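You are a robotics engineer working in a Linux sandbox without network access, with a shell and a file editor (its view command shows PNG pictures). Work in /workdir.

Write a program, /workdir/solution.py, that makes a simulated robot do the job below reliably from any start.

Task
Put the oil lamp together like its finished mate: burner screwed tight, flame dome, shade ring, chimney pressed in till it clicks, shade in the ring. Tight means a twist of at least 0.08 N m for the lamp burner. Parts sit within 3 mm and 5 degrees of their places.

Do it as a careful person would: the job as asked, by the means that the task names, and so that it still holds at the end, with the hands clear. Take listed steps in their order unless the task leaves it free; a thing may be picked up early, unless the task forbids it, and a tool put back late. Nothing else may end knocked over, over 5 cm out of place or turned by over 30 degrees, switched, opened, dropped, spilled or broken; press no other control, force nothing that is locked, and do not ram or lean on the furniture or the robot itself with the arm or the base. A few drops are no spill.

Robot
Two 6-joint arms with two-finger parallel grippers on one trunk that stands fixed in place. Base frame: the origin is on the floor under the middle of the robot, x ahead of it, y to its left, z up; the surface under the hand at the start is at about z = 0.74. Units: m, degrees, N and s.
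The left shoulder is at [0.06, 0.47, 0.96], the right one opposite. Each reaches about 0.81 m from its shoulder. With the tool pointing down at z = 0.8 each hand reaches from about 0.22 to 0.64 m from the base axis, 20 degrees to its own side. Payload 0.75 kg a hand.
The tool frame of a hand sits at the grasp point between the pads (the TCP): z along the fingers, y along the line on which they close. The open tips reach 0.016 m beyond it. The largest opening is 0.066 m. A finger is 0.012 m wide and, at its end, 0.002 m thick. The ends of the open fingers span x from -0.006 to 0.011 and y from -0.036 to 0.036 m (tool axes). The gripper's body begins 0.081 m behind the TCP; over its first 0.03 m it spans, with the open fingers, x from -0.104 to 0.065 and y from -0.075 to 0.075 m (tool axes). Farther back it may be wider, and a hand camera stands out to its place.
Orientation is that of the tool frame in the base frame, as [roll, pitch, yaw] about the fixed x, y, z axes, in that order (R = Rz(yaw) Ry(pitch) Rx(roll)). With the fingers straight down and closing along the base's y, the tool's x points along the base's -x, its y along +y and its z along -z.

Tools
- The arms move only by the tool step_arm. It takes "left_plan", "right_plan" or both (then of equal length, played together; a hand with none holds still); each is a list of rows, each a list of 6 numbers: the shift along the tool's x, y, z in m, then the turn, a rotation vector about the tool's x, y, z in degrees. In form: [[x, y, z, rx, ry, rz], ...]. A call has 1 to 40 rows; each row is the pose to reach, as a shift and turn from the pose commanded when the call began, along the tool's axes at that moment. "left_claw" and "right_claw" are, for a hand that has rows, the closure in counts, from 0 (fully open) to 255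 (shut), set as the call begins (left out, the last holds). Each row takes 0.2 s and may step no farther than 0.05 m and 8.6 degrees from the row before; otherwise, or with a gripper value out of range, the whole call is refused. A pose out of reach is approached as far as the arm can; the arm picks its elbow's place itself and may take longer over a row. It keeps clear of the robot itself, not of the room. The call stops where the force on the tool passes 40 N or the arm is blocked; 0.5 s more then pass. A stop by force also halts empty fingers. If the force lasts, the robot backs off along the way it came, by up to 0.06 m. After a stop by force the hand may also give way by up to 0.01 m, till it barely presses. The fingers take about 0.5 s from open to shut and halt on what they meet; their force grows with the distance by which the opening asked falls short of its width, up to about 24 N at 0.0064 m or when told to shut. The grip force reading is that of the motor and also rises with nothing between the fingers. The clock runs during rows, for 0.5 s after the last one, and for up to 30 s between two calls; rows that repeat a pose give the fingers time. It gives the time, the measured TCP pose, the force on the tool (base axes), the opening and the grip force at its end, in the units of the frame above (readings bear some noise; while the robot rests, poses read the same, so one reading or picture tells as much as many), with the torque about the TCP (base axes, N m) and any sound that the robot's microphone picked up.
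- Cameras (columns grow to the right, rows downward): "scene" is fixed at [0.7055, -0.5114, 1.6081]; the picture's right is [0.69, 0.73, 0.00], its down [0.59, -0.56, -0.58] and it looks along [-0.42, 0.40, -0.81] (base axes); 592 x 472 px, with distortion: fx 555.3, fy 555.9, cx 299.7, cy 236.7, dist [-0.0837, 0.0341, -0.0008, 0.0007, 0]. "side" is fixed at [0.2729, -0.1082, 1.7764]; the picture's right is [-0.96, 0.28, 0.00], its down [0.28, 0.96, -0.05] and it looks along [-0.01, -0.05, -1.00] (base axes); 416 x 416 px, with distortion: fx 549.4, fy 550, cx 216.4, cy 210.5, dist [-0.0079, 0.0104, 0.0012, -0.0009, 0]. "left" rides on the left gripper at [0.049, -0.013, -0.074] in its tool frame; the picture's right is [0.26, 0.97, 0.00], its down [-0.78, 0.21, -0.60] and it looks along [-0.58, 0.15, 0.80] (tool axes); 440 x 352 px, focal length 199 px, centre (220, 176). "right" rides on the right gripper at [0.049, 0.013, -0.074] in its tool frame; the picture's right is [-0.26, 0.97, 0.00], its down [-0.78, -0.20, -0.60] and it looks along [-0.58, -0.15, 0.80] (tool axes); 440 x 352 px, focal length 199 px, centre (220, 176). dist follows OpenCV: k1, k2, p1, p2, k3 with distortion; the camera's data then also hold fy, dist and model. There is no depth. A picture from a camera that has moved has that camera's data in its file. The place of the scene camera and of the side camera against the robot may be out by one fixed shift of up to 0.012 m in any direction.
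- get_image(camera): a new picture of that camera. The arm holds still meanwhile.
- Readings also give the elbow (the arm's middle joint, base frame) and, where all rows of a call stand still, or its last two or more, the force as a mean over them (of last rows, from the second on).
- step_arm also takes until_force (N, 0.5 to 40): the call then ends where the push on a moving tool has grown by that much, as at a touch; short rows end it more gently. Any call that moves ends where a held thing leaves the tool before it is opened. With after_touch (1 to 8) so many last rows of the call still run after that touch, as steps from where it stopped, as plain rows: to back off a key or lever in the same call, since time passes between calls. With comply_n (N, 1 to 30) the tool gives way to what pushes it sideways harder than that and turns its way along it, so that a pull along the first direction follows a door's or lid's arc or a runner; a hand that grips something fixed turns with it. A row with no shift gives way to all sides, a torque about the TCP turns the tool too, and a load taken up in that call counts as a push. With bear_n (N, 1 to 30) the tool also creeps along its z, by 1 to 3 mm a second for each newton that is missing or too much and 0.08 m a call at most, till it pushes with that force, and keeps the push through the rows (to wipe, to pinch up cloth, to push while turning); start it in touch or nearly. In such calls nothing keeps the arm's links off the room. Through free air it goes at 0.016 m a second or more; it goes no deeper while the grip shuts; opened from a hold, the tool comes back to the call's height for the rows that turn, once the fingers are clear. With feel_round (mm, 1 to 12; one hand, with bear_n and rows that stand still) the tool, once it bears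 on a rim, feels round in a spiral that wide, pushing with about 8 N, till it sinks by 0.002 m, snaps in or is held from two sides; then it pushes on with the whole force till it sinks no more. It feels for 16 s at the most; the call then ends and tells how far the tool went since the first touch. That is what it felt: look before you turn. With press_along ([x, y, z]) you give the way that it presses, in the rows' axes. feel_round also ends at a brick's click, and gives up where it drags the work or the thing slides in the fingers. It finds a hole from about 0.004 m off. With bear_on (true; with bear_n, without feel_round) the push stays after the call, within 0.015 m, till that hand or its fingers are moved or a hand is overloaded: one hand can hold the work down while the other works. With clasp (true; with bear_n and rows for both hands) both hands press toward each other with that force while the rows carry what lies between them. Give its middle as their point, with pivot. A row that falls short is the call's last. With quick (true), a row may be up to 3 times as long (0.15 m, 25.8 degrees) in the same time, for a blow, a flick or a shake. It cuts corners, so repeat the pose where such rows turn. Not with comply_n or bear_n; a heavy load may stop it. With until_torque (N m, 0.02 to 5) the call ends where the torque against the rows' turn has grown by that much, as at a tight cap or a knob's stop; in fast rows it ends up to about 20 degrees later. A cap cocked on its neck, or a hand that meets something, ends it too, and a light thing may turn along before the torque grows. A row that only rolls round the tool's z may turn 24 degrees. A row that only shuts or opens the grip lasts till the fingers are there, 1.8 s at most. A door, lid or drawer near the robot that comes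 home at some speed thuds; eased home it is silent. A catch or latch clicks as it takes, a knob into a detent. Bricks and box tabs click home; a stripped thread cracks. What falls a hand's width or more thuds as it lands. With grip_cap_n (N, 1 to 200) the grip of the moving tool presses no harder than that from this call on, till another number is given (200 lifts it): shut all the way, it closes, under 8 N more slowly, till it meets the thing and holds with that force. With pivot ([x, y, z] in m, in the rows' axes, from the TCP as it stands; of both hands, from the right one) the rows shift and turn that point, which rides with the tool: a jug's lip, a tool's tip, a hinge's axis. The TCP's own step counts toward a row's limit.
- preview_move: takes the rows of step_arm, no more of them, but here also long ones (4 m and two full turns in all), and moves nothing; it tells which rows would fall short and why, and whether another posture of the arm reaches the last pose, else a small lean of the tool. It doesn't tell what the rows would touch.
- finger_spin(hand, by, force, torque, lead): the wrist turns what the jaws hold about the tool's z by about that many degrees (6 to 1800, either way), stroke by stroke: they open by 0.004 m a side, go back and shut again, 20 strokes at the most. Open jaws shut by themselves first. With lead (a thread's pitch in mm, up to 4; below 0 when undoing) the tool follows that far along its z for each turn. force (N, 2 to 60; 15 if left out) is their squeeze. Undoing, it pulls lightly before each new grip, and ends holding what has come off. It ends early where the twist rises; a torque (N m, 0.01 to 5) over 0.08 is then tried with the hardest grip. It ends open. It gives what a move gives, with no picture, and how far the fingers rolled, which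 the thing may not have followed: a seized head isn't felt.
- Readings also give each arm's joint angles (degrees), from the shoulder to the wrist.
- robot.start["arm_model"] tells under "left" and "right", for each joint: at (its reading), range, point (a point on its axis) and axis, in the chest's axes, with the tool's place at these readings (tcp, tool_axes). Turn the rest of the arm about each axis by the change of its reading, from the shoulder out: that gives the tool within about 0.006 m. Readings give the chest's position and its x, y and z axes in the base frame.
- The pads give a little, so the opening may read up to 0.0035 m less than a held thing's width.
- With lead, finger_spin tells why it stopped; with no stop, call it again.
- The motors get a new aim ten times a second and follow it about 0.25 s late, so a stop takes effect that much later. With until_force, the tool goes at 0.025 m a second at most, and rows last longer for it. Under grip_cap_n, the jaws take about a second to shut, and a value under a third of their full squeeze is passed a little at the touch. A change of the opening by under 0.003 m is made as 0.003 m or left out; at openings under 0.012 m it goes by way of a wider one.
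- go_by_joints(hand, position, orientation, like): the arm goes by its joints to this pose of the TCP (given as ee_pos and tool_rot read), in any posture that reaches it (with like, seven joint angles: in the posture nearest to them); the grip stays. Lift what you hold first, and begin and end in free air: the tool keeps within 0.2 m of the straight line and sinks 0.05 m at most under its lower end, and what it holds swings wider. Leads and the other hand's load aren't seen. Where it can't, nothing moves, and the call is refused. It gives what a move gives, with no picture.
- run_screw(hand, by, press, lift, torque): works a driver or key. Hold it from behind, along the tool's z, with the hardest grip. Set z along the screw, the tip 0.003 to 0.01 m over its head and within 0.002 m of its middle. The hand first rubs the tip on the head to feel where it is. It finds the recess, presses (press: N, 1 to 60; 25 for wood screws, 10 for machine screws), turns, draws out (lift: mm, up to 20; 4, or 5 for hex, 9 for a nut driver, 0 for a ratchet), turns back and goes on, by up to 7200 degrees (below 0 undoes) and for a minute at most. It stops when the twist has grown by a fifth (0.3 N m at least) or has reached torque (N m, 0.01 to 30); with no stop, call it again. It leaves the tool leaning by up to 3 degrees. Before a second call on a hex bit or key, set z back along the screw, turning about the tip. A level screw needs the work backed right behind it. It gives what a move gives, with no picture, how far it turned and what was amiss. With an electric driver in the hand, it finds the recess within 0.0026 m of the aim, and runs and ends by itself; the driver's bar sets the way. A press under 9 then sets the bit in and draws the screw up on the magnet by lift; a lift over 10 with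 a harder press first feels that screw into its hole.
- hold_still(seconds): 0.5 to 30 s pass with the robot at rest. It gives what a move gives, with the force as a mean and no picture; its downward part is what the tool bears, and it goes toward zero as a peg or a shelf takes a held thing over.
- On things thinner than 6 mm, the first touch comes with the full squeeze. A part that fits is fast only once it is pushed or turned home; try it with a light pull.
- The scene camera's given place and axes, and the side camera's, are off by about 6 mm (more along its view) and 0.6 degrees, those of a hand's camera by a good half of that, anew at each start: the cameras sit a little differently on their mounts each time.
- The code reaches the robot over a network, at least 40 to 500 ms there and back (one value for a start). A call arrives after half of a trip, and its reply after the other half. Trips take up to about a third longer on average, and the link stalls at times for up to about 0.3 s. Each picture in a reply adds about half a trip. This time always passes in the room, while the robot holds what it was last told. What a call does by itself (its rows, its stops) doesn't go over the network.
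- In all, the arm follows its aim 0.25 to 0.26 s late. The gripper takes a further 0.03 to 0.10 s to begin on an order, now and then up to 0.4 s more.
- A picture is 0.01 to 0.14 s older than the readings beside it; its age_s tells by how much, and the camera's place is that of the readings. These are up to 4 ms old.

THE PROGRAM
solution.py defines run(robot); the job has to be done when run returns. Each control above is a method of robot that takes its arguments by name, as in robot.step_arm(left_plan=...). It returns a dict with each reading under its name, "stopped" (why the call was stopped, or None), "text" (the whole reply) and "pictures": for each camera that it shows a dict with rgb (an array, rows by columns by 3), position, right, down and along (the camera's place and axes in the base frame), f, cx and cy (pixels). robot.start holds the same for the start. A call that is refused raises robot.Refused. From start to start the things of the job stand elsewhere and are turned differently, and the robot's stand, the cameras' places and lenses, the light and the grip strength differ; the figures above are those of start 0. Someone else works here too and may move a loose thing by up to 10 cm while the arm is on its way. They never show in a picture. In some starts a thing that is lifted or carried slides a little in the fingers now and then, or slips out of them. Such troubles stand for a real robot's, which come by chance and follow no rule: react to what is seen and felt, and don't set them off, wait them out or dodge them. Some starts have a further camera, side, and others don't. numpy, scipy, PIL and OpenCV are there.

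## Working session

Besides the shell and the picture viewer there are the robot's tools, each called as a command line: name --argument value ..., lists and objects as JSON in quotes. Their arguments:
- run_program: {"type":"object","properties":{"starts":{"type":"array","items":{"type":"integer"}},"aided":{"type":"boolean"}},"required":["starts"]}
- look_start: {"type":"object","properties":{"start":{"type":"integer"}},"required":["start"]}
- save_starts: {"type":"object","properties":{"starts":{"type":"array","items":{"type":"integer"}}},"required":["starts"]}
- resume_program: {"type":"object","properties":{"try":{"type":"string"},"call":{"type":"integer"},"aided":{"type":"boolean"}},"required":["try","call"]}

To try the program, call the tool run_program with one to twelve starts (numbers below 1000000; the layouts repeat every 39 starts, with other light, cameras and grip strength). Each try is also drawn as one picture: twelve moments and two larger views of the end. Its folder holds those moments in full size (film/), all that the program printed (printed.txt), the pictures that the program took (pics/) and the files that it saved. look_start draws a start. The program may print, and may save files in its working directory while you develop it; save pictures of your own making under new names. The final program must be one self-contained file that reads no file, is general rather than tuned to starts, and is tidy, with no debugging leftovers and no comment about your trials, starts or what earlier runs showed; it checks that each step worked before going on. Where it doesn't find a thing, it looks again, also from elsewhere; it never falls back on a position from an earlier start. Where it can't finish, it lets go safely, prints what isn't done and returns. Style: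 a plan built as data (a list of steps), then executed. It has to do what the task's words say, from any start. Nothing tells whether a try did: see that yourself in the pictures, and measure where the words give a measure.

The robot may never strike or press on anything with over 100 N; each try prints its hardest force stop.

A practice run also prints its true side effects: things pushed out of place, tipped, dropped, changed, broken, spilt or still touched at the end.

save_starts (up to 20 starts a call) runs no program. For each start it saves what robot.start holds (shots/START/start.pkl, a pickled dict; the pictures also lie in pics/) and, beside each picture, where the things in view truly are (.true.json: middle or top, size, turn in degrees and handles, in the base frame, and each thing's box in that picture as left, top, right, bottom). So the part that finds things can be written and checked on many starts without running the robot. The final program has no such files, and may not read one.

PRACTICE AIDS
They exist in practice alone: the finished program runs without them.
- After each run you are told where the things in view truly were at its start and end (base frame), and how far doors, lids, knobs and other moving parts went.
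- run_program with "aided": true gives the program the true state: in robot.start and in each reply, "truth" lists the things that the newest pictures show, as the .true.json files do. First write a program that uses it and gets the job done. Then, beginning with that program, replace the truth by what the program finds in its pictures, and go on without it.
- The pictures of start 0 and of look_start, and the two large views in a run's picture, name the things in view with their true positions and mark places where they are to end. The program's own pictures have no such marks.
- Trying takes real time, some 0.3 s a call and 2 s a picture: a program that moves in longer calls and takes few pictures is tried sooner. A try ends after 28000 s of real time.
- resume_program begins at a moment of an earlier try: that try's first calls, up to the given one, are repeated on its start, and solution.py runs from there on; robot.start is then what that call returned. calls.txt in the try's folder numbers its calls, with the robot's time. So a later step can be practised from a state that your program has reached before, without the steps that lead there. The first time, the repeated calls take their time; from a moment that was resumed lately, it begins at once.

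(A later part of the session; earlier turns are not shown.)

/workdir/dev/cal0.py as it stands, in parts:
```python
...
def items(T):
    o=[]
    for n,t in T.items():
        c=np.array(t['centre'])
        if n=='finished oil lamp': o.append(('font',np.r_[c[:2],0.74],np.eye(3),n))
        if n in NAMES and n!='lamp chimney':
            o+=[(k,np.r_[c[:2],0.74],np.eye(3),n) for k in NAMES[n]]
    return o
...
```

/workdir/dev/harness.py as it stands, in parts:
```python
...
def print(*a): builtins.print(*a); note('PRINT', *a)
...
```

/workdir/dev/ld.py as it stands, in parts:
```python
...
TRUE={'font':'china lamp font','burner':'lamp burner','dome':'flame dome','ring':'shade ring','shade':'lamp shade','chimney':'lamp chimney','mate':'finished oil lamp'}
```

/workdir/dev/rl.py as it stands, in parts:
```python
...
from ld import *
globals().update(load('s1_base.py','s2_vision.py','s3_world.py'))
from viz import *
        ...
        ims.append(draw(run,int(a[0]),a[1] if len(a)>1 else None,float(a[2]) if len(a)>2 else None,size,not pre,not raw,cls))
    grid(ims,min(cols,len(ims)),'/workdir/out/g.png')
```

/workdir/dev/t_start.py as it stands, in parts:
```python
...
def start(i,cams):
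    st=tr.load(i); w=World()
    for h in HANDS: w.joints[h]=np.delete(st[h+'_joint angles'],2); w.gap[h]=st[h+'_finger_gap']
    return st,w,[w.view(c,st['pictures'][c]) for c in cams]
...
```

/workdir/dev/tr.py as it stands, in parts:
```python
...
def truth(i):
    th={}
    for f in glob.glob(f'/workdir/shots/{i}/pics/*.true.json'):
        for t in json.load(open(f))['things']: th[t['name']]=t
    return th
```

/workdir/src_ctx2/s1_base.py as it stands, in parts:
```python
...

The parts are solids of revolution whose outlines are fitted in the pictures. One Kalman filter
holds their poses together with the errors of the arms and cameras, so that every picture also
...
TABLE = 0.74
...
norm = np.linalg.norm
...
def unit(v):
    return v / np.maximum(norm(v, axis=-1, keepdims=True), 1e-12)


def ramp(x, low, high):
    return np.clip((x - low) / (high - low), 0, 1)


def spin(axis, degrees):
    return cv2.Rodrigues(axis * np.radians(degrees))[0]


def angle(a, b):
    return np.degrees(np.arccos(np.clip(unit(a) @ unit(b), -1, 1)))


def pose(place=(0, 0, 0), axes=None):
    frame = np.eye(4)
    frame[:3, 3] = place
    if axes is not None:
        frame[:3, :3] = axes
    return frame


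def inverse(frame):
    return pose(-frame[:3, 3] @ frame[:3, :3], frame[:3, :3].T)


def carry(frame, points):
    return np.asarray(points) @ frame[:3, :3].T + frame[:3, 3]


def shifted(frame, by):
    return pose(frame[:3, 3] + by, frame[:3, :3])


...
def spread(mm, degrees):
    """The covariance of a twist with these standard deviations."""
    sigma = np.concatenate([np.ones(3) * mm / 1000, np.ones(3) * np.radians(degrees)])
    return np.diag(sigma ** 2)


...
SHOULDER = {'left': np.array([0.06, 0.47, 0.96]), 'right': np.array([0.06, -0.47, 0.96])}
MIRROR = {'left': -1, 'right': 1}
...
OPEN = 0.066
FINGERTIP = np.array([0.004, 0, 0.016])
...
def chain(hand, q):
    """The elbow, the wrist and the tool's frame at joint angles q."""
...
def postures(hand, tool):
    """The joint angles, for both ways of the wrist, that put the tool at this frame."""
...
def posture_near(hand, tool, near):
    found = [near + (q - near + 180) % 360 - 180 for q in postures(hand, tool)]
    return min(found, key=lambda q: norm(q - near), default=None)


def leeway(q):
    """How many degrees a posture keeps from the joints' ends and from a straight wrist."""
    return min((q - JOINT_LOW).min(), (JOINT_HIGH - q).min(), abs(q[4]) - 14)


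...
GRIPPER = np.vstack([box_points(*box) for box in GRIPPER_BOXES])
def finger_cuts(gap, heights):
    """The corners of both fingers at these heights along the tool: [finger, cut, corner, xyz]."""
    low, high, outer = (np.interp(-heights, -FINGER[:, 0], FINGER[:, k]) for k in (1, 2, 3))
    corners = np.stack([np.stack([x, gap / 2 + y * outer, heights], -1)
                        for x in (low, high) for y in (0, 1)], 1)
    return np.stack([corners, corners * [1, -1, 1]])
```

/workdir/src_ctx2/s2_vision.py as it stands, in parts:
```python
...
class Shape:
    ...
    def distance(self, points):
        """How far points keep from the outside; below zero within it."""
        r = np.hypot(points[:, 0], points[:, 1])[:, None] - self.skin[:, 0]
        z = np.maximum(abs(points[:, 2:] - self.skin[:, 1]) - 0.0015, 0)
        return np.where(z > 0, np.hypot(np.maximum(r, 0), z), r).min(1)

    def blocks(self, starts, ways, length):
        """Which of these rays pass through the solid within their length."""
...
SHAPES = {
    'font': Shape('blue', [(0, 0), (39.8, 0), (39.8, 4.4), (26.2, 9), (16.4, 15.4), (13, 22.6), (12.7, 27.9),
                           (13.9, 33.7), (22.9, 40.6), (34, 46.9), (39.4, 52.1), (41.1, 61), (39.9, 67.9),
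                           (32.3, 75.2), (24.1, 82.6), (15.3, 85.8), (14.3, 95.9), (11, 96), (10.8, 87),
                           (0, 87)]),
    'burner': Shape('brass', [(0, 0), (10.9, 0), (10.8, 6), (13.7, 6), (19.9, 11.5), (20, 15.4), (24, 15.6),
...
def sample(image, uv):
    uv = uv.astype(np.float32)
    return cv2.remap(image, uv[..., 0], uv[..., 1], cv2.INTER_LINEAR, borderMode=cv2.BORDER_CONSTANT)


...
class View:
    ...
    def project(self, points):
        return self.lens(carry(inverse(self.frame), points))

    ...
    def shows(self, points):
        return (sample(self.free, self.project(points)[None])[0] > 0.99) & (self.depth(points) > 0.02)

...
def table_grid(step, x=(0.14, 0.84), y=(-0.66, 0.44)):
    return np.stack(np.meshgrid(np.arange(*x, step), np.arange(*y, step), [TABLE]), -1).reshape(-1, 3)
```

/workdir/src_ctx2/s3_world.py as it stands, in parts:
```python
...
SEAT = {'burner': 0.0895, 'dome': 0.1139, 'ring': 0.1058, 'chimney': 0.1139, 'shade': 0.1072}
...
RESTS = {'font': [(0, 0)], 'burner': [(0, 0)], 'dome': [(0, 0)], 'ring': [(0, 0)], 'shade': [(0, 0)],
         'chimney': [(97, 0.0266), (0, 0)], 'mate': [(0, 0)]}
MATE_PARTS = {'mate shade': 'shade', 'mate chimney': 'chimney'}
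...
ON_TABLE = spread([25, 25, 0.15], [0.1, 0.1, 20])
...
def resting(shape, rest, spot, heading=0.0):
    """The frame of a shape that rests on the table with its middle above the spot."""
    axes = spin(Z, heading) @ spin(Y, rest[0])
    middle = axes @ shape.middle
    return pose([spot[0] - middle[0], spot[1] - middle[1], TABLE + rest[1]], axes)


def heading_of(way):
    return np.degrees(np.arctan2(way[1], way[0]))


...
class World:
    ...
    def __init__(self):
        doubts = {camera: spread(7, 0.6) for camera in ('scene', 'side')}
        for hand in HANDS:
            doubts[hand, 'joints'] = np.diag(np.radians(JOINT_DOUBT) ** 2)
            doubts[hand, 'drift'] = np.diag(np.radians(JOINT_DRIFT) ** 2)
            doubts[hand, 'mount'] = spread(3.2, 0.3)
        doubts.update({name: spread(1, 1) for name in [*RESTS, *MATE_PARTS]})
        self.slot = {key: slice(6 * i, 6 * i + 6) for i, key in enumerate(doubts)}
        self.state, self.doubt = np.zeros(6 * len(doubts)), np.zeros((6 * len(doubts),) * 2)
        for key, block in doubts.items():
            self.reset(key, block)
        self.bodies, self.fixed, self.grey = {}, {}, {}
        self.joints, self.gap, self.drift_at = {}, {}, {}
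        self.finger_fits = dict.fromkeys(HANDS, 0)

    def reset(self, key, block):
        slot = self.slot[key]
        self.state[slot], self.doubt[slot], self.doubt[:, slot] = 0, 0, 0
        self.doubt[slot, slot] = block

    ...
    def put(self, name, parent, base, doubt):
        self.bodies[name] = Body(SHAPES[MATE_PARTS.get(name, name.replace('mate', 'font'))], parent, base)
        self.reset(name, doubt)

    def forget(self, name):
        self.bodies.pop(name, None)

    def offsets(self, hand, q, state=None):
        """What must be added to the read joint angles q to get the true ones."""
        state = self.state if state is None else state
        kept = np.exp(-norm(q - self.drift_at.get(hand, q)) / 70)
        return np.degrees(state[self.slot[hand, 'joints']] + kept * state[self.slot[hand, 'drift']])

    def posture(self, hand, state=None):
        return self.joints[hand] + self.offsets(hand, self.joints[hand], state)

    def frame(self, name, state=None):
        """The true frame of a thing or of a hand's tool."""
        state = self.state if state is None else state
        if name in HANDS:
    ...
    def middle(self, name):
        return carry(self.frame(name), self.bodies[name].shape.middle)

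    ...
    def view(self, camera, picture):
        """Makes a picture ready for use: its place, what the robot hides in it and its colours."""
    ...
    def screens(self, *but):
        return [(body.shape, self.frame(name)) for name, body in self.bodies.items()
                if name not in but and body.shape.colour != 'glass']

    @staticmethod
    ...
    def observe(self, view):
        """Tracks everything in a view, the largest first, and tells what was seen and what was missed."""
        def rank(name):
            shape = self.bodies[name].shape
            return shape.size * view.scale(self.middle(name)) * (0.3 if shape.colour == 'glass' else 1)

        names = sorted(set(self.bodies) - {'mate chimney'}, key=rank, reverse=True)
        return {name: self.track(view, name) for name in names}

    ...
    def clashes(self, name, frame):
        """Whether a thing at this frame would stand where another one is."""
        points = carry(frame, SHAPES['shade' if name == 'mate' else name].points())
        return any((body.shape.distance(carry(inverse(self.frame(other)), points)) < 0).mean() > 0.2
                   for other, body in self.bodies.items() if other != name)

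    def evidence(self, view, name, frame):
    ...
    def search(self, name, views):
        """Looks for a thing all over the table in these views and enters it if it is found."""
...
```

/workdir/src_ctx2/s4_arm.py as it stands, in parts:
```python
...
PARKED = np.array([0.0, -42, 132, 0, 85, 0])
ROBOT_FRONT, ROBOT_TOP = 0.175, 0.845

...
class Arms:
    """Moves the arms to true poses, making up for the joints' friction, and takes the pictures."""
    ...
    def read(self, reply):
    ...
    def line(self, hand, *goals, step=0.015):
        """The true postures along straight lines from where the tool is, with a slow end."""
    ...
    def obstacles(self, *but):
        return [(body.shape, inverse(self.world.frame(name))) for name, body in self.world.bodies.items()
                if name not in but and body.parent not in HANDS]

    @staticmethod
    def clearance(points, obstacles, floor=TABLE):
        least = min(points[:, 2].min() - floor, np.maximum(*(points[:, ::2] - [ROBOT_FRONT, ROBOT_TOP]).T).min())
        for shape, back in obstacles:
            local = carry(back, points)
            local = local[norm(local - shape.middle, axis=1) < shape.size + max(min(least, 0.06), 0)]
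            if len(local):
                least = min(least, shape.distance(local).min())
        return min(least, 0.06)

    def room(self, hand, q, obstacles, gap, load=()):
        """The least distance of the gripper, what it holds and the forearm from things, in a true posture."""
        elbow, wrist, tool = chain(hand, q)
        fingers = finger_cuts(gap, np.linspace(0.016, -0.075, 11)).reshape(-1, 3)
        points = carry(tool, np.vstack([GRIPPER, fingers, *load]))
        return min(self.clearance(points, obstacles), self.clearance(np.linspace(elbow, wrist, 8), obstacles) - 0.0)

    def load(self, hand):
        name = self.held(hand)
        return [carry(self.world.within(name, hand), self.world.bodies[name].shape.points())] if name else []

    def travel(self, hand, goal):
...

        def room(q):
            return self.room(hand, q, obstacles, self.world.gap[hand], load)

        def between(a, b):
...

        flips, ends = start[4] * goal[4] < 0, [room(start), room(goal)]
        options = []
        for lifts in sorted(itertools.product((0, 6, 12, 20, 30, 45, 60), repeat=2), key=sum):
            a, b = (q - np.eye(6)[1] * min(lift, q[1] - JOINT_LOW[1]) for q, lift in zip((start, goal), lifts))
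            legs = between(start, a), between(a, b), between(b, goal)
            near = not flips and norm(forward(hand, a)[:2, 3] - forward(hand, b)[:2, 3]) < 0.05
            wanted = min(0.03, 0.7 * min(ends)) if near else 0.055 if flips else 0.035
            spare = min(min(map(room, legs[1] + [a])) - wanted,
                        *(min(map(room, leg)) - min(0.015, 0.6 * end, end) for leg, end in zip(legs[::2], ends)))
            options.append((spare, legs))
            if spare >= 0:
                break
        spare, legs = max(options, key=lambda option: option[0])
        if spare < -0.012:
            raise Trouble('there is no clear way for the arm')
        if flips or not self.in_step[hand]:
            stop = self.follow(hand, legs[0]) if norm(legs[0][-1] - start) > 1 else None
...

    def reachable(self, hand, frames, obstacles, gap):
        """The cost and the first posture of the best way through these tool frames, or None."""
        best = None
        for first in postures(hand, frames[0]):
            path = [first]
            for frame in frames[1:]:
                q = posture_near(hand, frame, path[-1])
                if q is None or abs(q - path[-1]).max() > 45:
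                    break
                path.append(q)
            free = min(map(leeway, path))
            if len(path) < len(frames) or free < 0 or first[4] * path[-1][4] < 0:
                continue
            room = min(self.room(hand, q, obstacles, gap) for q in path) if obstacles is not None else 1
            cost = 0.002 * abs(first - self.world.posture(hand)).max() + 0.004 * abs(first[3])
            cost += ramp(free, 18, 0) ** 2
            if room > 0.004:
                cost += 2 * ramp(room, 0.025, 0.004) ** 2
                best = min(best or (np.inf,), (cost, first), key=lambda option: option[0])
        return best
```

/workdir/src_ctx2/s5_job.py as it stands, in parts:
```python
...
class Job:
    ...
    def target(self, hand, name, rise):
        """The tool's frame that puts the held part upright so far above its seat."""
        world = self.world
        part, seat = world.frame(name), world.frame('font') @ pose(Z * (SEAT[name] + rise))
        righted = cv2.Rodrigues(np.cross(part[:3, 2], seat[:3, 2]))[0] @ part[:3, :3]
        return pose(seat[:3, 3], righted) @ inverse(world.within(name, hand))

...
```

```bash
cd /workdir; python3 - <<'EOF'
import re
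p='src/s3_world.py'; s=open(p).read()
s=s.replace("""        self.bodies, self.fixed, self.grey = {}, {}, {}
""","""        self.bodies, self.lost, self.fixed, self.grey = {}, set(), {}, {}
""")
s=s.replace("""        self.reset(name, doubt)

    def forget(self, name):
        self.bodies.pop(name, None)
""","""        self.reset(name, doubt)
        self.lost.discard(name)

    def lay(self, name, frame, doubt):
        \"\"\"Enters a thing as resting on the table, as near to this frame as it can.\"\"\"
        shape = SHAPES[name.replace('mate', 'font')]
        rest = min(RESTS[name], key=lambda rest: abs(rest[0] - angle(frame[:3, 2], Z)))
        heading = heading_of(frame[:3, 2] if rest[0] % 180 else frame[:3, 0])
        self.put(name, None, resting(shape, rest, carry(frame, shape.middle), heading), doubt)

    def known(self):
        \"\"\"The things whose place is known.\"\"\"
        return [name for name, body in self.bodies.items() if not {name, body.parent} & self.lost]

    def tilt(self, name):
        return angle(self.frame(name)[:3, 2], Z)
""")
s=s.replace("""        return [(body.shape, self.frame(name)) for name, body in self.bodies.items()
                if name not in but and body.shape.colour != 'glass']
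""","""        return [(self.bodies[name].shape, self.frame(name)) for name in self.known()
                if name not in but and self.bodies[name].shape.colour != 'glass']
""")
s=s.replace("sorted(set(self.bodies) - {'mate chimney'}, key=rank","sorted(set(self.known()) - {'mate chimney'}, key=rank")
s=s.replace("""        return any((body.shape.distance(carry(inverse(self.frame(other)), points)) < 0).mean() > 0.2
                   for other, body in self.bodies.items() if other != name)
""","""        return any((self.bodies[other].shape.distance(carry(inverse(self.frame(other)), points)) < 0).mean() > 0.2
                   for other in self.known() if other != name)
""")
s+='''
    def find_spokes(self, view):
        """Turns the ring's frame so that its x runs along a spoke; False if the view doesn't show them."""
        turns, frame = np.arange(0, 360, 3), self.frame('ring')
        points = np.array([[spin(Z, turn) @ [r, 0, 0.002] for r in np.linspace(0.029, 0.038, 6)] for turn in turns])
        points, eye = points.reshape(-1, 3), carry(inverse(frame), view.frame[:3, 3])
        clear = view.shows(carry(frame, points)) & ~SHAPES['ring'].blocks(points, unit(eye - points), np.inf)
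        brass = sample(view.colours['brass'], view.project(carry(frame, points))[None])[0] * clear
        score = brass.reshape(3, 40, -1).sum((0, 2)) / np.maximum(clear.reshape(3, 40, -1).sum((0, 2)), 4)
        score = (np.roll(score, 1) + 2 * score + np.roll(score, -1)) / 4
        self.spoke_score = score
        if score.max() - np.median(score) < 0.15:
            return False
        self.bodies['ring'].base = self.bodies['ring'].base @ pose(axes=spin(Z, turns[score.argmax()]))
        return True
'''
open(p,'w').write(s)

p='src/s4_arm.py'; s=open(p).read()
s=s.replace("""        return [(body.shape, inverse(self.world.frame(name))) for name, body in self.world.bodies.items()
                if name not in but and body.parent not in HANDS]
""","""        world = self.world
        return [(world.bodies[name].shape, inverse(world.frame(name))) for name in world.known()
                if not {name, world.bodies[name].parent} & {*but, *HANDS}]
""")
s=s.replace("""    def room(self, hand, q, obstacles, gap, load=()):""","""    def room(self, hand, q, obstacles, gap, load=(), floor=TABLE):""")
s=s.replace("""        return min(self.clearance(points, obstacles), self.clearance(np.linspace(elbow, wrist, 8), obstacles) - 0.0)
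""","""        return self.clearance(np.vstack([points, np.linspace(elbow, wrist, 8)]), obstacles, floor)
""")
s=s.replace("def clearance(points, obstacles, floor=TABLE):","def clearance(points, obstacles, floor):")
s=s.replace("""        def room(q):
            return self.room(hand, q, obstacles, self.world.gap[hand], load)
""","""        def room(q, floor=TABLE):
            return self.room(hand, q, obstacles, self.world.gap[hand], load, floor)
""")
s=s.replace("""            spare = min(min(map(room, legs[1] + [a])) - wanted,
""","""            spare = min(min(room(q, TABLE if near else CLUTTER_TOP) for q in legs[1] + [a]) - wanted,
""")
s=s.replace("ROBOT_FRONT, ROBOT_TOP = 0.175, 0.845","ROBOT_FRONT, ROBOT_TOP, CLUTTER_TOP = 0.175, 0.845, TABLE + 0.04")
i=s.index("    def reachable(")
s=s[:i]+'''    def reach(self, hand, frames, obstacles, gap):
        """The cost and the first posture of the best way through these tool frames; the cost may be infinite."""
        best, now = (np.inf, None), self.world.posture(hand)
        for first in postures(hand, frames[0]):
            path = [first]
            while len(path) < len(frames) and path[-1] is not None and leeway(path[-1]) > 0:
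                path.append(posture_near(hand, frames[len(path)], path[-1]))
            if path[-1] is None or leeway(path[-1]) <= 0 or abs(path[-1] - first).max() > 45:
                continue
            room = min(self.room(hand, q, obstacles, gap) for q in path)
            cost = 0.002 * abs(first - now).max() + 0.004 * abs(first[3]) + 0.3 * (first[4] < 0)
            cost += ramp(min(map(leeway, path)), 18, 0) ** 2 + 2 * ramp(room, 0.025, 0.004) ** 2
            if room > 0.004 and first[4] * path[-1][4] > 0 and cost < best[0]:
                best = cost, first
        return best
'''
open(p,'w').write(s)
EOF
cat > src/s5_plan.py <<'EOF'


# ---------------------------------------------------------------- choosing hands, grasps and places

@dataclass(frozen=True)
class Hold:
    """How a part is handled."""
    height: float           # of the fingertips on its axis
    gaps: tuple             # the least and the most that the opening reads with the part in it
    opening: float          # of the fingers as they go round it
    leans: tuple = ()       # of the tool against its axis as it goes onto the lamp, the best first
    rises: tuple = ()       # above its seat, at which it is lined up with the lamp
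    waist: float = 0.0      # where on its axis it is taken when it lies


HOLDS = {
    'font': Hold(0.088, (0.023, 0.034), 0.046),
    'burner': Hold(0.0205, (0.035, 0.051), OPEN, (0,), (0.011,), 0.02),
    'dome': Hold(0.0125, (0.019, 0.029), 0.042, (20, 10, 30, 0, 40), (0.021,), 0.011),
    'ring': Hold(0.002, (0.044, 0.055), 0.062, (20, 10, 30, 0, 40), (0.025,)),
    'chimney': Hold(0.086, (0.02, 0.045), 0.05, (10, 20, 0, 30), (0.033, 0.016), 0.078),
    'shade': Hold(0.0605, (0.044, 0.056), OPEN, (20, 30, 10, 40, 0), (0.124, 0.016)),
}
LEANS = (10, 20, 0, 30, 40, 50)
SLANTS = (30, 20, 38, 10, 0, -15, -30)
TURNS = range(0, 360, 15)
TOO_DEAR = 2.5


@dataclass
class Way:
    """A way to take or to put a part: the tool's frame in the part's, the part's frame, the posture above it."""
    cost: float
    hand: str = None
    grasp: np.ndarray = None
    frame: np.ndarray = None
    posture: np.ndarray = None


def cheapest(ways):
    return min(ways, key=lambda way: way.cost, default=Way(np.inf))


def upright_grasp(name, lean, turn):
    axes = spin(Z, turn) @ spin(Y, 180 - lean)
    return pose(Z * (HOLDS[name].height + 0.003 * np.sin(np.radians(lean))) - axes @ FINGERTIP, axes)


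def lying_grasp(name, lean, way):
    axes = spin(Z, 90 - 90 * way) @ spin(Y, 180 - way * lean)
    return pose(Z * HOLDS[name].waist - axes @ (FINGERTIP - Z * 0.007), axes)


class Planner:
    """Weighs the ways in which the arms can take the parts and put them somewhere."""

    def __init__(self, arms):
        self.arms, self.world = arms, arms.world
        self.spokes_known = False

    def seat(self, name, rise=0.0):
        return self.world.frame('font') @ pose(Z * (SEAT[name] + rise))

    def take(self, hand, name, grasps):
        frame, obstacles, ways = self.world.frame(name), self.arms.obstacles(name), []
        for grasp in grasps:
            tools = [shifted(frame @ grasp, Z * rise) for rise in (0.07, 0.035, 0.006)]
            cost, q = self.arms.reach(hand, tools, obstacles, HOLDS[name].opening)
            if q is not None:
                ways.append(Way(cost + 0.001 * abs(q[5]), hand, grasp, frame, q))
        return cheapest(ways)

    def take_upright(self, hand, name, lean):
        turns = range(30, 360, 60) if name == 'ring' and self.spokes_known else TURNS
        return self.take(hand, name, [upright_grasp(name, lean, turn) for turn in turns])

    def put(self, hand, name, grasp, frames, rise, obstacles, roll=0):
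        """The best of these frames to put a part at, coming from so far above, with the wrist near a roll."""
        ways = []
        for frame in frames:
            tools = [shifted(frame @ grasp, Z * up) for up in (rise, rise / 2, 0)]
            cost, q = self.arms.reach(hand, tools, obstacles, HOLDS[name].opening)
            if q is not None:
                ways.append(Way(cost + 0.003 * abs(q[5] - roll), hand, grasp, frame, q))
        return cheapest(ways)

    def onto_lamp(self, hand, name, grasp, font=None):
        seat = (self.world.frame('font') if font is None else font) @ pose(Z * SEAT[name])
        return self.put(hand, name, grasp, [seat @ pose(axes=spin(Z, turn)) for turn in TURNS],
                        HOLDS[name].rises[0] + 0.025, self.arms.obstacles(name, 'font'),
                        -130 * MIRROR[hand] if name == 'burner' else 0)

    def servers(self, name, font=None):
        """The cost of putting a part on the lamp, for each hand and lean with which it can be done."""
        costs = {(hand, lean): self.onto_lamp(hand, name, upright_grasp(name, lean, 0), font).cost + 0.2 * rank
                 for hand in HANDS for rank, lean in enumerate(HOLDS[name].leans)}
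        return {key: cost for key, cost in costs.items() if cost < TOO_DEAR}

    def workable(self, font):
        """Whether the lamp can be put together with the font at this frame, the wrist turning all round."""
        obstacles = self.arms.obstacles('font', 'burner')
        for (hand, _), cost in self.servers('burner', font).items():
            tools = [font @ pose(Z * SEAT['burner']) @ upright_grasp('burner', 0, turn) for turn in TURNS]
            if cost < 0.9 and all(self.arms.room(hand, postures(hand, tool)[0], obstacles, OPEN) > 0.012
                                  for tool in tools if postures(hand, tool)):
                return bool(self.servers('shade', font))
        return False

    def direct(self, name):
        """The best way to take a part such that the same hand can put it on the lamp."""
        if self.world.tilt(name) > 20:
            return Way(np.inf)
        ways = [(self.take_upright(hand, name, lean), cost) for (hand, lean), cost in self.servers(name).items()]
        return cheapest(replace(way, cost=way.cost + cost) for way, cost in ways if way.cost < TOO_DEAR)

    def spots(self, name, hand):
        """Free spots for a part that a hand has taken, each with its cost, the best first."""
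        world, shape = self.world, SHAPES[name]
        onward = [hand] if name == 'font' else {server for server, _ in self.servers(name)}
        options = []
        for spot in table_grid(0.03, (0.25, 0.56), (-0.42, 0.13)):
            room = min((norm(world.middle(other)[:2] - spot[:2]) - world.bodies[other].shape.size
                        for other in world.known() if other != name and world.bodies[other].parent != name),
                       default=1) - shape.radius
            far = {side: norm(spot[:2] - SHOULDER[side][:2]) for side in HANDS}
            cost = 2 * ramp(room, 0.08, 0.02) ** 2 + ramp(far[hand], 0.5, 0.7) ** 2 + ramp(spot[0], 0.32, 0.22)
            cost += min((2 * ramp(abs(far[side] - 0.42), 0.04, 0.2) ** 2 for side in onward), default=0)
            if room > 0.02:
                options.append((cost + norm(spot[:2] - world.middle(name)[:2]), spot))
        return sorted(options, key=lambda option: option[0])

    def onto_table(self, hand, name, grasp, spots):
        """The best way to set a held part down: standing if it can, else lying handily."""
        shape, obstacles, ways = SHAPES[name], self.arms.obstacles(name), []
        for cost, spot in spots[:10]:
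            if cost > cheapest(ways).cost or name == 'font' and not self.workable(pose(spot)):
                continue
            homeward = heading_of(SHOULDER[hand] - spot)
            for rest in RESTS[name]:
                headings = [homeward + turn for turn in (-30, 0, 30)] if rest[0] % 180 else TURNS
                way = self.put(hand, name, grasp, [resting(shape, rest, spot, heading) for heading in headings],
                               0.04, obstacles)
                ways.append(replace(way, cost=way.cost + cost + 4 * bool(rest[0])))
        return cheapest(ways)

    def relay(self, name):
        """The best way to take a part in order to set it down where it is handier."""
        tilt, ways = self.world.tilt(name), []
        for hand in HANDS:
            if tilt < 20:
                takes = [(rank, self.take_upright(hand, name, lean)) for rank, lean in enumerate(LEANS)]
            else:
                takes = [(rank, self.take(hand, name, [lying_grasp(name, tilt - slant, way)]))
                         for rank, slant in enumerate(SLANTS) for way in (1, -1)]
            takes = [replace(way, cost=way.cost + 0.15 * rank) for rank, way in takes if way.cost < np.inf]
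            spots = self.spots(name, hand) if takes else []
            for way in sorted(takes, key=lambda way: way.cost):
                if way.cost < cheapest(ways).cost:
                    ways.append(replace(way, cost=way.cost + self.onto_table(hand, name, way.grasp, spots).cost))
        return cheapest(ways)
EOF
git init -q . 2>/dev/null; rm src/s5_job.py
cat > dev/t_plan.py <<'EOF'
"""plans every layout from the truth"""
from ld import *
globals().update(load('s1_base.py','s2_vision.py','s3_world.py','s4_arm.py','s5_plan.py'))
import tr
np.set_printoptions(linewidth=200,suppress=True,precision=2)
class R: pass
def setup(i):
    r=R(); r.start=tr.load(i); a=Arms(r); w=a.world; T=tr.truth(i)
    for h in HANDS: w.joints[h]=PARKED.copy()
    for n,t in TRUE.items():
        if t not in T: continue
        t=T[t]; c=np.array(t['centre'])
        if n=='chimney': w.put(n,None,resting(SHAPES[n],RESTS[n][0],c,HEAD[i]),ON_TABLE)
        else: w.put(n,None,pose([c[0],c[1],TABLE]),ON_TABLE)
    if 'mate' in w.bodies:
        for part,kind in MATE_PARTS.items(): w.put(part,'mate',pose(Z*SEAT[kind]),spread(.5,.3))
    return a,w,Planner(a)
import os
if os.path.exists('/workdir/out/head.pkl'): HEAD=pickle.load(open('/workdir/out/head.pkl','rb'))
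else:
    import t_start; HEAD={}
    for i in range(39):
        st=tr.load(i); st,w,V=t_start.start(i,[c for c in('scene','side') if c in st['pictures']])
        HEAD[i]=heading_of(w.frame('chimney')[:3,2]) if w.search('chimney',V) else 0.0
    pickle.dump(HEAD,open('/workdir/out/head.pkl','wb'))
def lean(way): return round(angle(-way.grasp[:3,2],Z))
for i in eval(sys.argv[1]):
    t0=time.time(); a,w,p=setup(i); o=[]
    def relay(n):
        way=p.relay(n)
        if way.hand is None: o.append(f'{n[:2]}:STUCK'); return False
        put=p.onto_table(way.hand,n,way.grasp,p.spots(n,way.hand)); w.lay(n,put.frame,ON_TABLE)
        o.append(f'{n[:2]}>{way.hand[0]}{lean(way)}({way.cost:.1f}){w.middle(n)[:2]}'+('L' if w.tilt(n)>20 else '')); return True
    if not p.workable(w.frame('font')): relay('font')
    for n in('burner','dome','ring','chimney','shade'):
        if n not in w.bodies: o.append(n+'?'); continue
        for k in range(4):
            way=p.direct(n)
            if way.cost<TOO_DEAR: o.append(f'{n[:2]}:{way.hand[0]}{lean(way)}({way.cost:.1f})'); break
            if not relay(n): break
        w.put(n,'font',pose(Z*SEAT[n]),spread(1,1))
    print(i,' '.join(o),f'{time.time()-t0:.0f}s',flush=True)
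EOF
cd dev; time python3 t_plan.py "range(39)"
```

```text
0 bu:r0(0.4) do:r20(0.7) ri:r20(2.2) ch>r67(1.7)[ 0.3 -0.1] ch:r10(0.3) sh:r20(0.4) 4sTraceback (most recent call last):
  File "/workdir/dev/t_plan.py", line 40, in <module>
    if not relay(n): break
           ~~~~~^^^
  File "/workdir/dev/t_plan.py", line 32, in relay
    put=p.onto_table(way.hand,n,way.grasp,p.spots(n,way.hand)); w.lay(n,put.frame,ON_TABLE)
                                                                ~~~~~^^^^^^^^^^^^^^^^^^^^^^
  File "s3_world.py", line 77, in lay
  File "s3_world.py", line 77, in <lambda>
TypeError: 'NoneType' object is not subscriptable

real	1m42.066s
user	1m46.445s
sys	0m0.183s
```

```bash
cd /workdir; rm -rf .git; sed -i 's/if way.hand is None: o.append/if way.cost==np.inf: o.append/' dev/t_plan.py; cd dev; time python3 t_plan.py "range(39)"
```

```text
0 bu:r0(0.4) do:r20(0.7) ri:r20(2.2) ch>r67(1.7)[ 0.34 -0.09] ch:r10(0.3) sh:r20(0.4) 4s
1 bu:r0(0.4) do:r20(0.7) ri:STUCK ch>r87(7.5)[ 0.52 -0.42]L ch>r87(6.2)[ 0.52 -0.42]L ch>r87(6.2)[ 0.52 -0.42]L ch>r87(6.2)[ 0.52 -0.42]L sh:r20(0.4) 6s
2 bu:r0(0.5) do:r20(0.8) ri:l20(1.9) ch>r67(2.1)[ 0.34 -0.27] ch:r10(0.2) sh:r20(0.3) 4s
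3 bu:r0(0.4) do:r10(0.6) ri:r20(2.4) ch>r77(2.8)[ 0.4  -0.15] ch:r10(0.2) sh:r20(0.5) 4s
4 bu:r0(0.7) do:r20(0.6) ri:STUCK ch>r67(1.5)[ 0.43 -0.36] ch:r10(0.3) sh:r20(0.4) 4s
5 bu>r30(2.6)[ 0.52 -0.42] bu:r0(0.4) do:l40(2.0) ri:STUCK ch>r112(7.1)[ 0.49 -0.36]L ch>r97(6.2)[ 0.49 -0.36]L ch>r97(6.2)[ 0.49 -0.36]L ch>r97(6.2)[ 0.49 -0.36]L sh:r20(0.4) 10s
6 bu:r0(0.4) do:r20(0.8) ri:r20(1.7) ch>r67(2.3)[ 0.37 -0.15] ch:r10(0.2) sh:r20(0.4) 6s
7 bu>r10(1.2)[ 0.46 -0.39] bu:r0(0.4) do:r20(0.7) ri:r20(1.8) ch>l67(1.9)[ 0.34 -0.03] ch:r10(0.3) sh:r20(0.5) 7s
8 bu:r0(0.4) do:r10(0.8) ri:l20(1.8) ch>r97(7.1)[ 0.4  -0.18]L ch>r59(3.2)[ 0.4  -0.18] ch:r10(0.3) sh:r20(0.5) 8s
9 bu:r0(1.2) do:r20(0.7) ri:l20(2.0) ch>r77(3.0)[ 0.52 -0.36] ch:r10(0.3) sh:r20(0.4) 4s
10 bu:r0(0.6) do:l20(0.6) ri:l20(1.9) ch>r97(6.3)[ 0.43 -0.27]L ch>r97(6.2)[ 0.43 -0.27]L ch>r97(6.2)[ 0.43 -0.27]L ch>r97(6.2)[ 0.43 -0.27]L sh:r20(0.5) 6s
11 fo>r20(0.8)[ 0.34 -0.09] bu:r0(1.1) do:STUCK ri:l20(1.9) ch>r112(7.9)[ 0.49 -0.36]L ch>r97(6.2)[ 0.49 -0.36]L ch>r97(6.2)[ 0.49 -0.36]L ch>r97(6.2)[ 0.49 -0.36]L sh:r20(0.4) 13s
12 bu:r0(0.6) do:l30(1.9) ri:l20(1.8) ch>r67(2.0)[ 0.46 -0.24] ch:r20(0.5) sh:r30(0.8) 2s
13 bu:r0(0.8) do:r10(0.7) ri:STUCK ch>r67(2.8)[ 0.55 -0.3 ] ch:r10(0.3) sh:r20(0.4) 6s
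14 bu>l10(1.1)[ 0.31 -0.03] bu:r0(0.4) do:r10(0.7) ri:r20(1.8) ch>r97(7.1)[ 0.49 -0.33]L ch>r87(6.2)[ 0.49 -0.33]L ch>r87(6.2)[ 0.49 -0.33]L ch>r87(6.2)[ 0.49 -0.33]L sh:r30(0.7) 9s
15 bu>l10(1.6)[0.31 0.03] bu:r0(0.6) do:r20(0.9) ri:l20(2.0) ch:STUCK sh:r20(0.4) 4s
16 bu:r0(0.4) do:r20(1.1) ri:STUCK ch>r67(2.1)[ 0.49 -0.36] ch:r10(0.3) sh:r20(0.4) 5s
17 bu>l10(2.1)[0.28 0.06] bu:r0(0.9) do:r20(0.7) ri:STUCK ch>r59(1.9)[ 0.4  -0.33] ch:r10(0.3) sh:r20(0.3) 8s
18 bu:r0(0.6) do:r20(0.8) ri:r20(1.8) ch>r67(1.6)[ 0.52 -0.42] ch:r10(0.3) sh:r20(0.3) 3s
19 bu>r10(1.6)[ 0.28 -0.  ] bu:l0(0.4) do:r30(1.8) ri:l20(2.2) ch>r127(7.6)[ 0.4  -0.24]L ch>r97(6.2)[ 0.4  -0.24]L ch>r97(6.2)[ 0.4  -0.24]L ch>r97(6.2)[ 0.4  -0.24]L sh:r30(1.2) 6s
20 bu:r0(0.4) do:l20(0.7) ri:l20(1.8) ch>r77(2.6)[ 0.49 -0.24] ch:r10(0.3) sh:r20(0.5) 5s
21 bu>r30(2.1)[ 0.52 -0.33] bu:r0(0.4) do:r20(1.1) ri:STUCK ch>r112(8.2)[ 0.4 -0.3]L ch>r97(6.2)[ 0.4 -0.3]L ch>r97(6.2)[ 0.4 -0.3]L ch>r97(6.2)[ 0.4 -0.3]L sh:r20(0.3) 8s
22 bu:r0(0.4) do:r20(0.6) ri:r20(2.0) ch>r67(1.7)[ 0.49 -0.3 ] ch:r10(0.3) sh:r20(0.5) 5s
23 bu>r20(2.7)[ 0.25 -0.03] bu:l0(0.6) do:r20(0.8) ri:l20(2.2) ch>r67(1.5)[ 0.49 -0.33] ch:r20(0.5) sh:r30(0.7) 6s
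24 bu>l10(1.1)[ 0.31 -0.  ] bu:r0(0.4) do:r20(0.5) ri:STUCK ch>r59(3.4)[ 0.52 -0.21] ch:r10(0.3) sh:r20(0.3) 7s
25 bu:r0(1.3) do:r20(0.7) ri:l30(2.4) ch>r67(2.1)[ 0.31 -0.12] ch:r10(0.3) sh:r20(0.5) 7s
26 bu:r0(0.8) do:r20(0.6) ri:l20(2.4) ch>r97(6.5)[ 0.43 -0.39]L ch>r97(6.2)[ 0.43 -0.39]L ch>r97(6.2)[ 0.43 -0.39]L ch>r97(6.2)[ 0.43 -0.39]L sh:r20(0.3) 7s
27 bu>r30(2.3)[ 0.52 -0.36] bu:r0(0.4) do:r30(1.5) ri:STUCK ch:STUCK sh:r20(0.4) 6s
28 bu:r0(0.6) do:r10(0.8) ri:r20(1.8) ch>r67(1.6)[ 0.34 -0.06] ch:r10(0.3) sh:r20(0.5) 5s
29 bu:r0(0.4) do:r20(0.9) ri:STUCK ch>r67(1.5)[ 0.49 -0.42] ch:r10(0.3) sh:r20(0.5) 6s
30 bu>r20(1.7)[ 0.52 -0.33] bu:r0(0.4) do:r20(0.6) ri:r20(1.8) ch>r77(3.6)[ 0.31 -0.09] ch:r10(0.3) sh:r20(0.5) 7s
31 fo>r20(0.8)[ 0.49 -0.36] bu:r0(0.4) do:r20(0.6) ri:STUCK ch>r67(1.7)[ 0.37 -0.12] ch:r10(0.2) sh:r20(0.3) 16s
32 fo>l30(2.2)[0.28 0.03] bu:l0(0.4) do:r20(0.6) ri:l20(1.7) ch>r127(8.2)[ 0.52 -0.39]L ch>r67(2.0)[ 0.52 -0.39] ch:r10(0.3) sh:r20(0.3) 17s
33 bu:r0(0.5) do:r20(0.7) ri:STUCK ch:STUCK sh:r20(0.3) 1s
34 bu:r0(1.0) do:r20(0.7) ri:STUCK ch>r67(1.7)[ 0.37 -0.3 ] ch:r10(0.2) sh:r20(0.3) 9s
35 bu:r0(0.5) do:r20(0.8) ri:r20(1.7) ch>r67(1.5)[ 0.46 -0.24] ch:r20(0.5) sh:r20(0.5) 6s
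36 bu:r0(0.6) do:r20(0.6) ri:STUCK ch>r59(2.0)[ 0.49 -0.24] ch:r10(0.2) sh:r20(0.4) 7s
37 bu:r0(0.4) do:r20(0.9) ri:r20(1.8) ch>r77(2.7)[ 0.55 -0.42] ch:r10(0.3) sh:r20(0.4) 4s
38 bu:r0(0.4) do:r20(0.7) ri:STUCK ch>r97(6.4)[ 0.46 -0.36]L ch>r97(6.2)[ 0.46 -0.36]L ch>r97(6.2)[ 0.46 -0.36]L ch>r97(6.2)[ 0.46 -0.36]L sh:r20(0.5) 10s
real	4m18.849s
user	4m18.757s
sys	0m0.048s
```

```bash
cd /workdir; python3 - <<'EOF'
p='src/s4_arm.py'; s=open(p).read()
i=s.index("    def room("); j=s.index("    def load(")
s=s[:i]+'''    def room(self, hand, q, obstacles, gap, load=(), floor=TABLE, dip=0.0):
        """The least distance of the arm and its load from things, in a true posture; the fingers may dip lower."""
        elbow, wrist, tool = chain(hand, q)
        body = np.vstack([carry(tool, GRIPPER), np.linspace(elbow, wrist, 8)])
        fingers = np.vstack([finger_cuts(gap, np.linspace(0.016, -0.075, 11)).reshape(-1, 3), *load])
        return min(self.clearance(body, obstacles, floor), self.clearance(carry(tool, fingers), obstacles, floor - dip))

'''+s[j:]
s=s.replace("room = min(self.room(hand, q, obstacles, gap) for q in path)","room = min(self.room(hand, q, obstacles, gap, dip=0.03) for q in path)")
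open(p,'w').write(s)
p='src/s5_plan.py'; s=open(p).read()
s=s.replace("""    def take(self, hand, name, grasps):
        frame, obstacles, ways = self.world.frame(name), self.arms.obstacles(name), []
""","""    def take(self, hand, name, grasps, frame=None):
        frame = self.world.frame(name) if frame is None else frame
        obstacles, ways = self.arms.obstacles(name), []
""")
i=s.index("    def onto_table("); j=s.index("    def relay(")
s=s[:i]+'''    def onto_table(self, hand, name, grasp, spots):
        """The best way to set a held part down: standing if it can, else lying so that it can be stood up."""
        shape, obstacles, ways = SHAPES[name], self.arms.obstacles(name), []
        for rest in sorted(RESTS[name]):
            for cost, spot in spots[:10]:
                cost += 4 * bool(rest[0])
                if cost > cheapest(ways).cost or name == 'font' and not self.workable(pose(spot)):
                    continue
                frames = [resting(shape, rest, spot, heading) for heading in TURNS]
                if rest[0]:
                    grasps = [lying_grasp(name, rest[0] - SLANTS[0], way) for way in (1, -1)]
                    frames = [frame for frame in frames if self.take(hand, name, grasps, frame).cost < 0.7]
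                way = self.put(hand, name, grasp, frames, 0.04, obstacles)
                ways.append(replace(way, cost=way.cost + cost))
        return cheapest(ways)

'''+s[j:]
open(p,'w').write(s)
EOF
cd dev; (python3 t_plan.py "range(0,20)" > ../out/p1.txt 2>&1 & python3 t_plan.py "range(20,39)" > ../out/p2.txt 2>&1; wait); cat ../out/p1.txt ../out/p2.txt | sed 's/\[ */[/g; s/  */ /g'
```

```text
0 bu:r0(0.4) do:r20(0.5) ri:r20(0.7) ch>r67(1.2)[0.34 -0.09] ch:r10(0.3) sh:r20(0.4) 6s
1 bu:r0(0.4) do:r20(0.4) ri:l40(2.0) ch>r87(6.6)[0.52 -0.42]L ch>r67(1.2)[0.52 -0.42] ch:r10(0.3) sh:r20(0.4) 13s
2 bu:r0(0.5) do:r20(0.6) ri:l20(0.5) ch>r67(1.6)[0.34 -0.27] ch:r10(0.2) sh:r20(0.3) 6s
3 bu:r0(0.4) do:r20(0.4) ri:r20(1.0) ch>r77(2.3)[0.4 -0.15] ch:r10(0.2) sh:r20(0.5) 18s
4 bu:r0(0.7) do:r20(0.4) ri>l40(4.2)[0.31 -0.03] ri:r20(0.4) ch>r67(1.4)[0.43 -0.36] ch:r10(0.3) sh:r20(0.4) 15s
5 bu>r30(2.5)[0.52 -0.42] bu:r0(0.4) do:l40(1.7) ri:l40(2.2) ch>r112(5.4)[0.49 -0.39]L ch>r67(1.3)[0.49 -0.36] ch:r10(0.3) sh:r20(0.4) 21s
6 bu:r0(0.4) do:r20(0.6) ri:r20(0.3) ch>r67(1.8)[0.37 -0.15] ch:r10(0.2) sh:r20(0.4) 15s
7 bu>r10(1.1)[0.46 -0.39] bu:r0(0.4) do:r20(0.5) ri:r20(0.4) ch>l67(1.4)[0.34 -0.03] ch:r10(0.3) sh:r20(0.5) 11s
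8 bu:r0(0.4) do:r10(0.6) ri:l20(0.4) ch>r97(5.2)[0.43 -0.24]L ch>r67(1.5)[0.49 -0.27] ch:r10(0.3) sh:r20(0.5) 17s
9 bu:r0(1.2) do:r20(0.6) ri:l20(0.6) ch>r77(2.5)[0.52 -0.36] ch:r10(0.3) sh:r20(0.4) 19s
10 bu:r0(0.6) do:l20(0.3) ri:l20(0.5) ch>r87(4.9)[0.46 -0.27]L ch>r67(1.3)[0.46 -0.24] ch:r10(0.3) sh:r20(0.5) 29s
11 fo>r20(0.8)[0.34 -0.09] bu:r0(1.1) do:STUCK ri:l20(0.5) ch>r127(6.4)[0.49 -0.39]L ch>r67(1.3)[0.49 -0.36] ch:r10(0.3) sh:r20(0.4) 33s
12 bu:r0(0.6) do:l30(1.9) ri:l20(0.4) ch>r59(1.7)[0.37 -0.21] ch:r20(0.6) sh:r30(0.8) 3s
13 bu:r0(0.8) do:r10(0.5) ri:r30(1.9) ch>r67(2.3)[0.55 -0.3 ] ch:r10(0.3) sh:r20(0.4) 15s
14 bu>l10(1.0)[0.31 -0.03] bu:r0(0.4) do:r10(0.5) ri:r20(0.4) ch>r97(5.7)[0.46 -0.36]L ch>r67(0.9)[0.46 -0.36] ch:r10(0.2) sh:r30(0.7) 22s
15 bu>l10(1.5)[0.31 0.03] bu:r0(0.6) do:r20(0.7) ri:l20(0.6) ch:STUCK sh:r20(0.4) 5s
16 bu:r0(0.4) do:r20(1.0) ri>l10(1.7)[0.28 -0.03] ri:r20(0.5) ch>r67(1.6)[0.49 -0.36] ch:r10(0.3) sh:r20(0.4) 11s
17 bu>l10(2.0)[0.28 0.06] bu:r0(0.9) do:r20(0.5) ri>l20(3.0)[0.46 0.12] ri>l10(2.4)[0.46 0.12] ri>l10(2.4)[0.46 0.12] ri>l10(2.4)[0.46 0.12] ch>r67(1.5)[0.4 -0.33] ch:r10(0.3) sh:r20(0.3) 27s
18 bu:r0(0.6) do:r20(0.5) ri:r20(0.4) ch>r67(1.2)[0.52 -0.42] ch:r10(0.3) sh:r20(0.3) 7s
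19 bu>r10(1.6)[0.28 -0. ] bu:l0(0.4) do:r30(1.5) ri:l20(0.7) ch>r127(6.0)[0.4 -0.21]L ch>r67(1.3)[0.43 -0.24] ch:r30(1.1) sh:r30(1.2) 22s
20 bu:r0(0.4) do:l20(0.5) ri:l20(0.4) ch>r77(2.2)[0.49 -0.24] ch:r10(0.3) sh:r20(0.5) 15s
21 bu>r30(2.0)[0.52 -0.33] bu:r0(0.4) do:r20(0.9) ri:STUCK ch>r127(6.6)[0.49 -0.33]L ch>r67(1.1)[0.49 -0.33] ch:r10(0.3) sh:r20(0.3) 25s
22 bu:r0(0.4) do:r20(0.4) ri:r20(0.6) ch>r67(1.6)[0.49 -0.3 ] ch:r10(0.3) sh:r20(0.5) 14s
23 bu>r20(2.7)[0.25 -0.03] bu:l0(0.6) do:r20(0.6) ri:l20(0.9) ch>r67(1.0)[0.49 -0.33] ch:r20(0.5) sh:r30(0.7) 13s
24 bu>l10(1.0)[0.31 -0. ] bu:r0(0.4) do:r20(0.3) ri:l30(1.8) ch>r59(2.9)[0.52 -0.21] ch:r10(0.3) sh:r20(0.3) 11s
25 bu:r0(1.3) do:r20(0.5) ri:l30(1.0) ch>r67(1.6)[0.31 -0.12] ch:r10(0.3) sh:r20(0.5) 18s
26 bu:r0(0.8) do:r20(0.4) ri:l30(0.9) ch>r112(5.3)[0.43 -0.42]L ch>r67(1.3)[0.43 -0.39] ch:r10(0.2) sh:r20(0.3) 32s
27 bu>r30(2.1)[0.52 -0.36] bu:r0(0.4) do:r30(1.2) ri:l30(1.3) ch:STUCK sh:r20(0.4) 5s
28 bu:r0(0.6) do:r20(0.5) ri:r20(0.4) ch>r67(1.2)[0.34 -0.06] ch:r10(0.3) sh:r20(0.5) 11s
29 bu:r0(0.4) do:r20(0.6) ri:r30(1.2) ch>r67(1.0)[0.49 -0.42] ch:r10(0.3) sh:r20(0.5) 9s
30 bu>r20(1.6)[0.52 -0.33] bu:r0(0.4) do:r20(0.5) ri:r20(0.4) ch>r77(3.6)[0.31 -0.09] ch:r10(0.3) sh:r20(0.5) 23s
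31 fo>r20(0.8)[0.49 -0.36] bu:r0(0.4) do:r20(0.4) ri>l30(3.1)[0.28 -0.15] ri:r20(0.5) ch>r67(1.3)[0.37 -0.12] ch:r10(0.2) sh:r20(0.3) 28s
32 fo>l30(2.2)[0.28 0.03] bu:l0(0.4) do:r20(0.4) ri:l20(0.3) ch>r127(6.1)[0.52 -0.39]L ch>r67(1.3)[0.52 -0.39] ch:r10(0.3) sh:r20(0.3) 29s
33 bu:r0(0.5) do:r20(0.5) ri>l20(1.2)[0.31 -0.06] ri:r20(0.5) ch:STUCK sh:r20(0.3) 2s
34 bu:r0(1.0) do:r10(0.5) ri:l40(2.0) ch>r67(1.2)[0.37 -0.3 ] ch:r10(0.2) sh:r20(0.3) 16s
35 bu:r0(0.5) do:r20(0.6) ri:r20(0.3) ch>r67(1.0)[0.46 -0.24] ch:r20(0.5) sh:r20(0.5) 14s
36 bu:r0(0.6) do:r20(0.4) ri:l40(2.0) ch>r59(1.5)[0.49 -0.24] ch:r10(0.2) sh:r20(0.4) 10s
37 bu:r0(0.4) do:r20(0.6) ri:r20(0.4) ch>r77(2.7)[0.55 -0.42] ch:r10(0.3) sh:r20(0.4) 13s
38 bu:r0(0.4) do:r20(0.5) ri:r20(1.2) ch>r97(5.2)[0.46 -0.36]L ch>r67(1.1)[0.52 -0.36] ch:r10(0.3) sh:r20(0.5) 24s
```

```bash
cd /workdir/dev; python3 - <<'EOF'
import sys; sys.argv=['x','[]']
exec(open('t_plan.py').read())
ims=[]
for i in (11,15,17,21,27,33):
    a,w,p=setup(i); im=np.full((440,440,3),255,np.uint8)
    P=lambda x:(int(220-(x[1]+0.05)*400),int(400-x[0]*400))
    for h in HANDS:
        for r in (0.58,0.7): cv2.circle(im,P(SHOULDER[h]),int(r*400),(200,200,200),1)
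    for n in w.known():
        b=w.bodies[n]; pts=carry(w.frame(n),b.shape.points()); cv2.polylines(im,[cv2.convexHull(np.array([P(x) for x in pts]))],True,(0,0,0)); cv2.putText(im,n[:2],P(w.middle(n)),0,0.4,(0,0,255))
    for k,t in tr.truth(i).items():
        if k not in TRUE.values(): cv2.circle(im,P(t['centre']),int(max(t['size'][:2])*200),(255,0,0))
    cv2.line(im,P([.175,.5]),P([.175,-.6]),(0,160,0)); cv2.putText(im,str(i),(5,20),0,0.7,(0,0,0)); ims.append(im)
cv2.imwrite('/workdir/out/g.png',np.vstack([np.hstack(ims[:3]),np.hstack(ims[3:])]))
EOF
```

```text
(no output)
```

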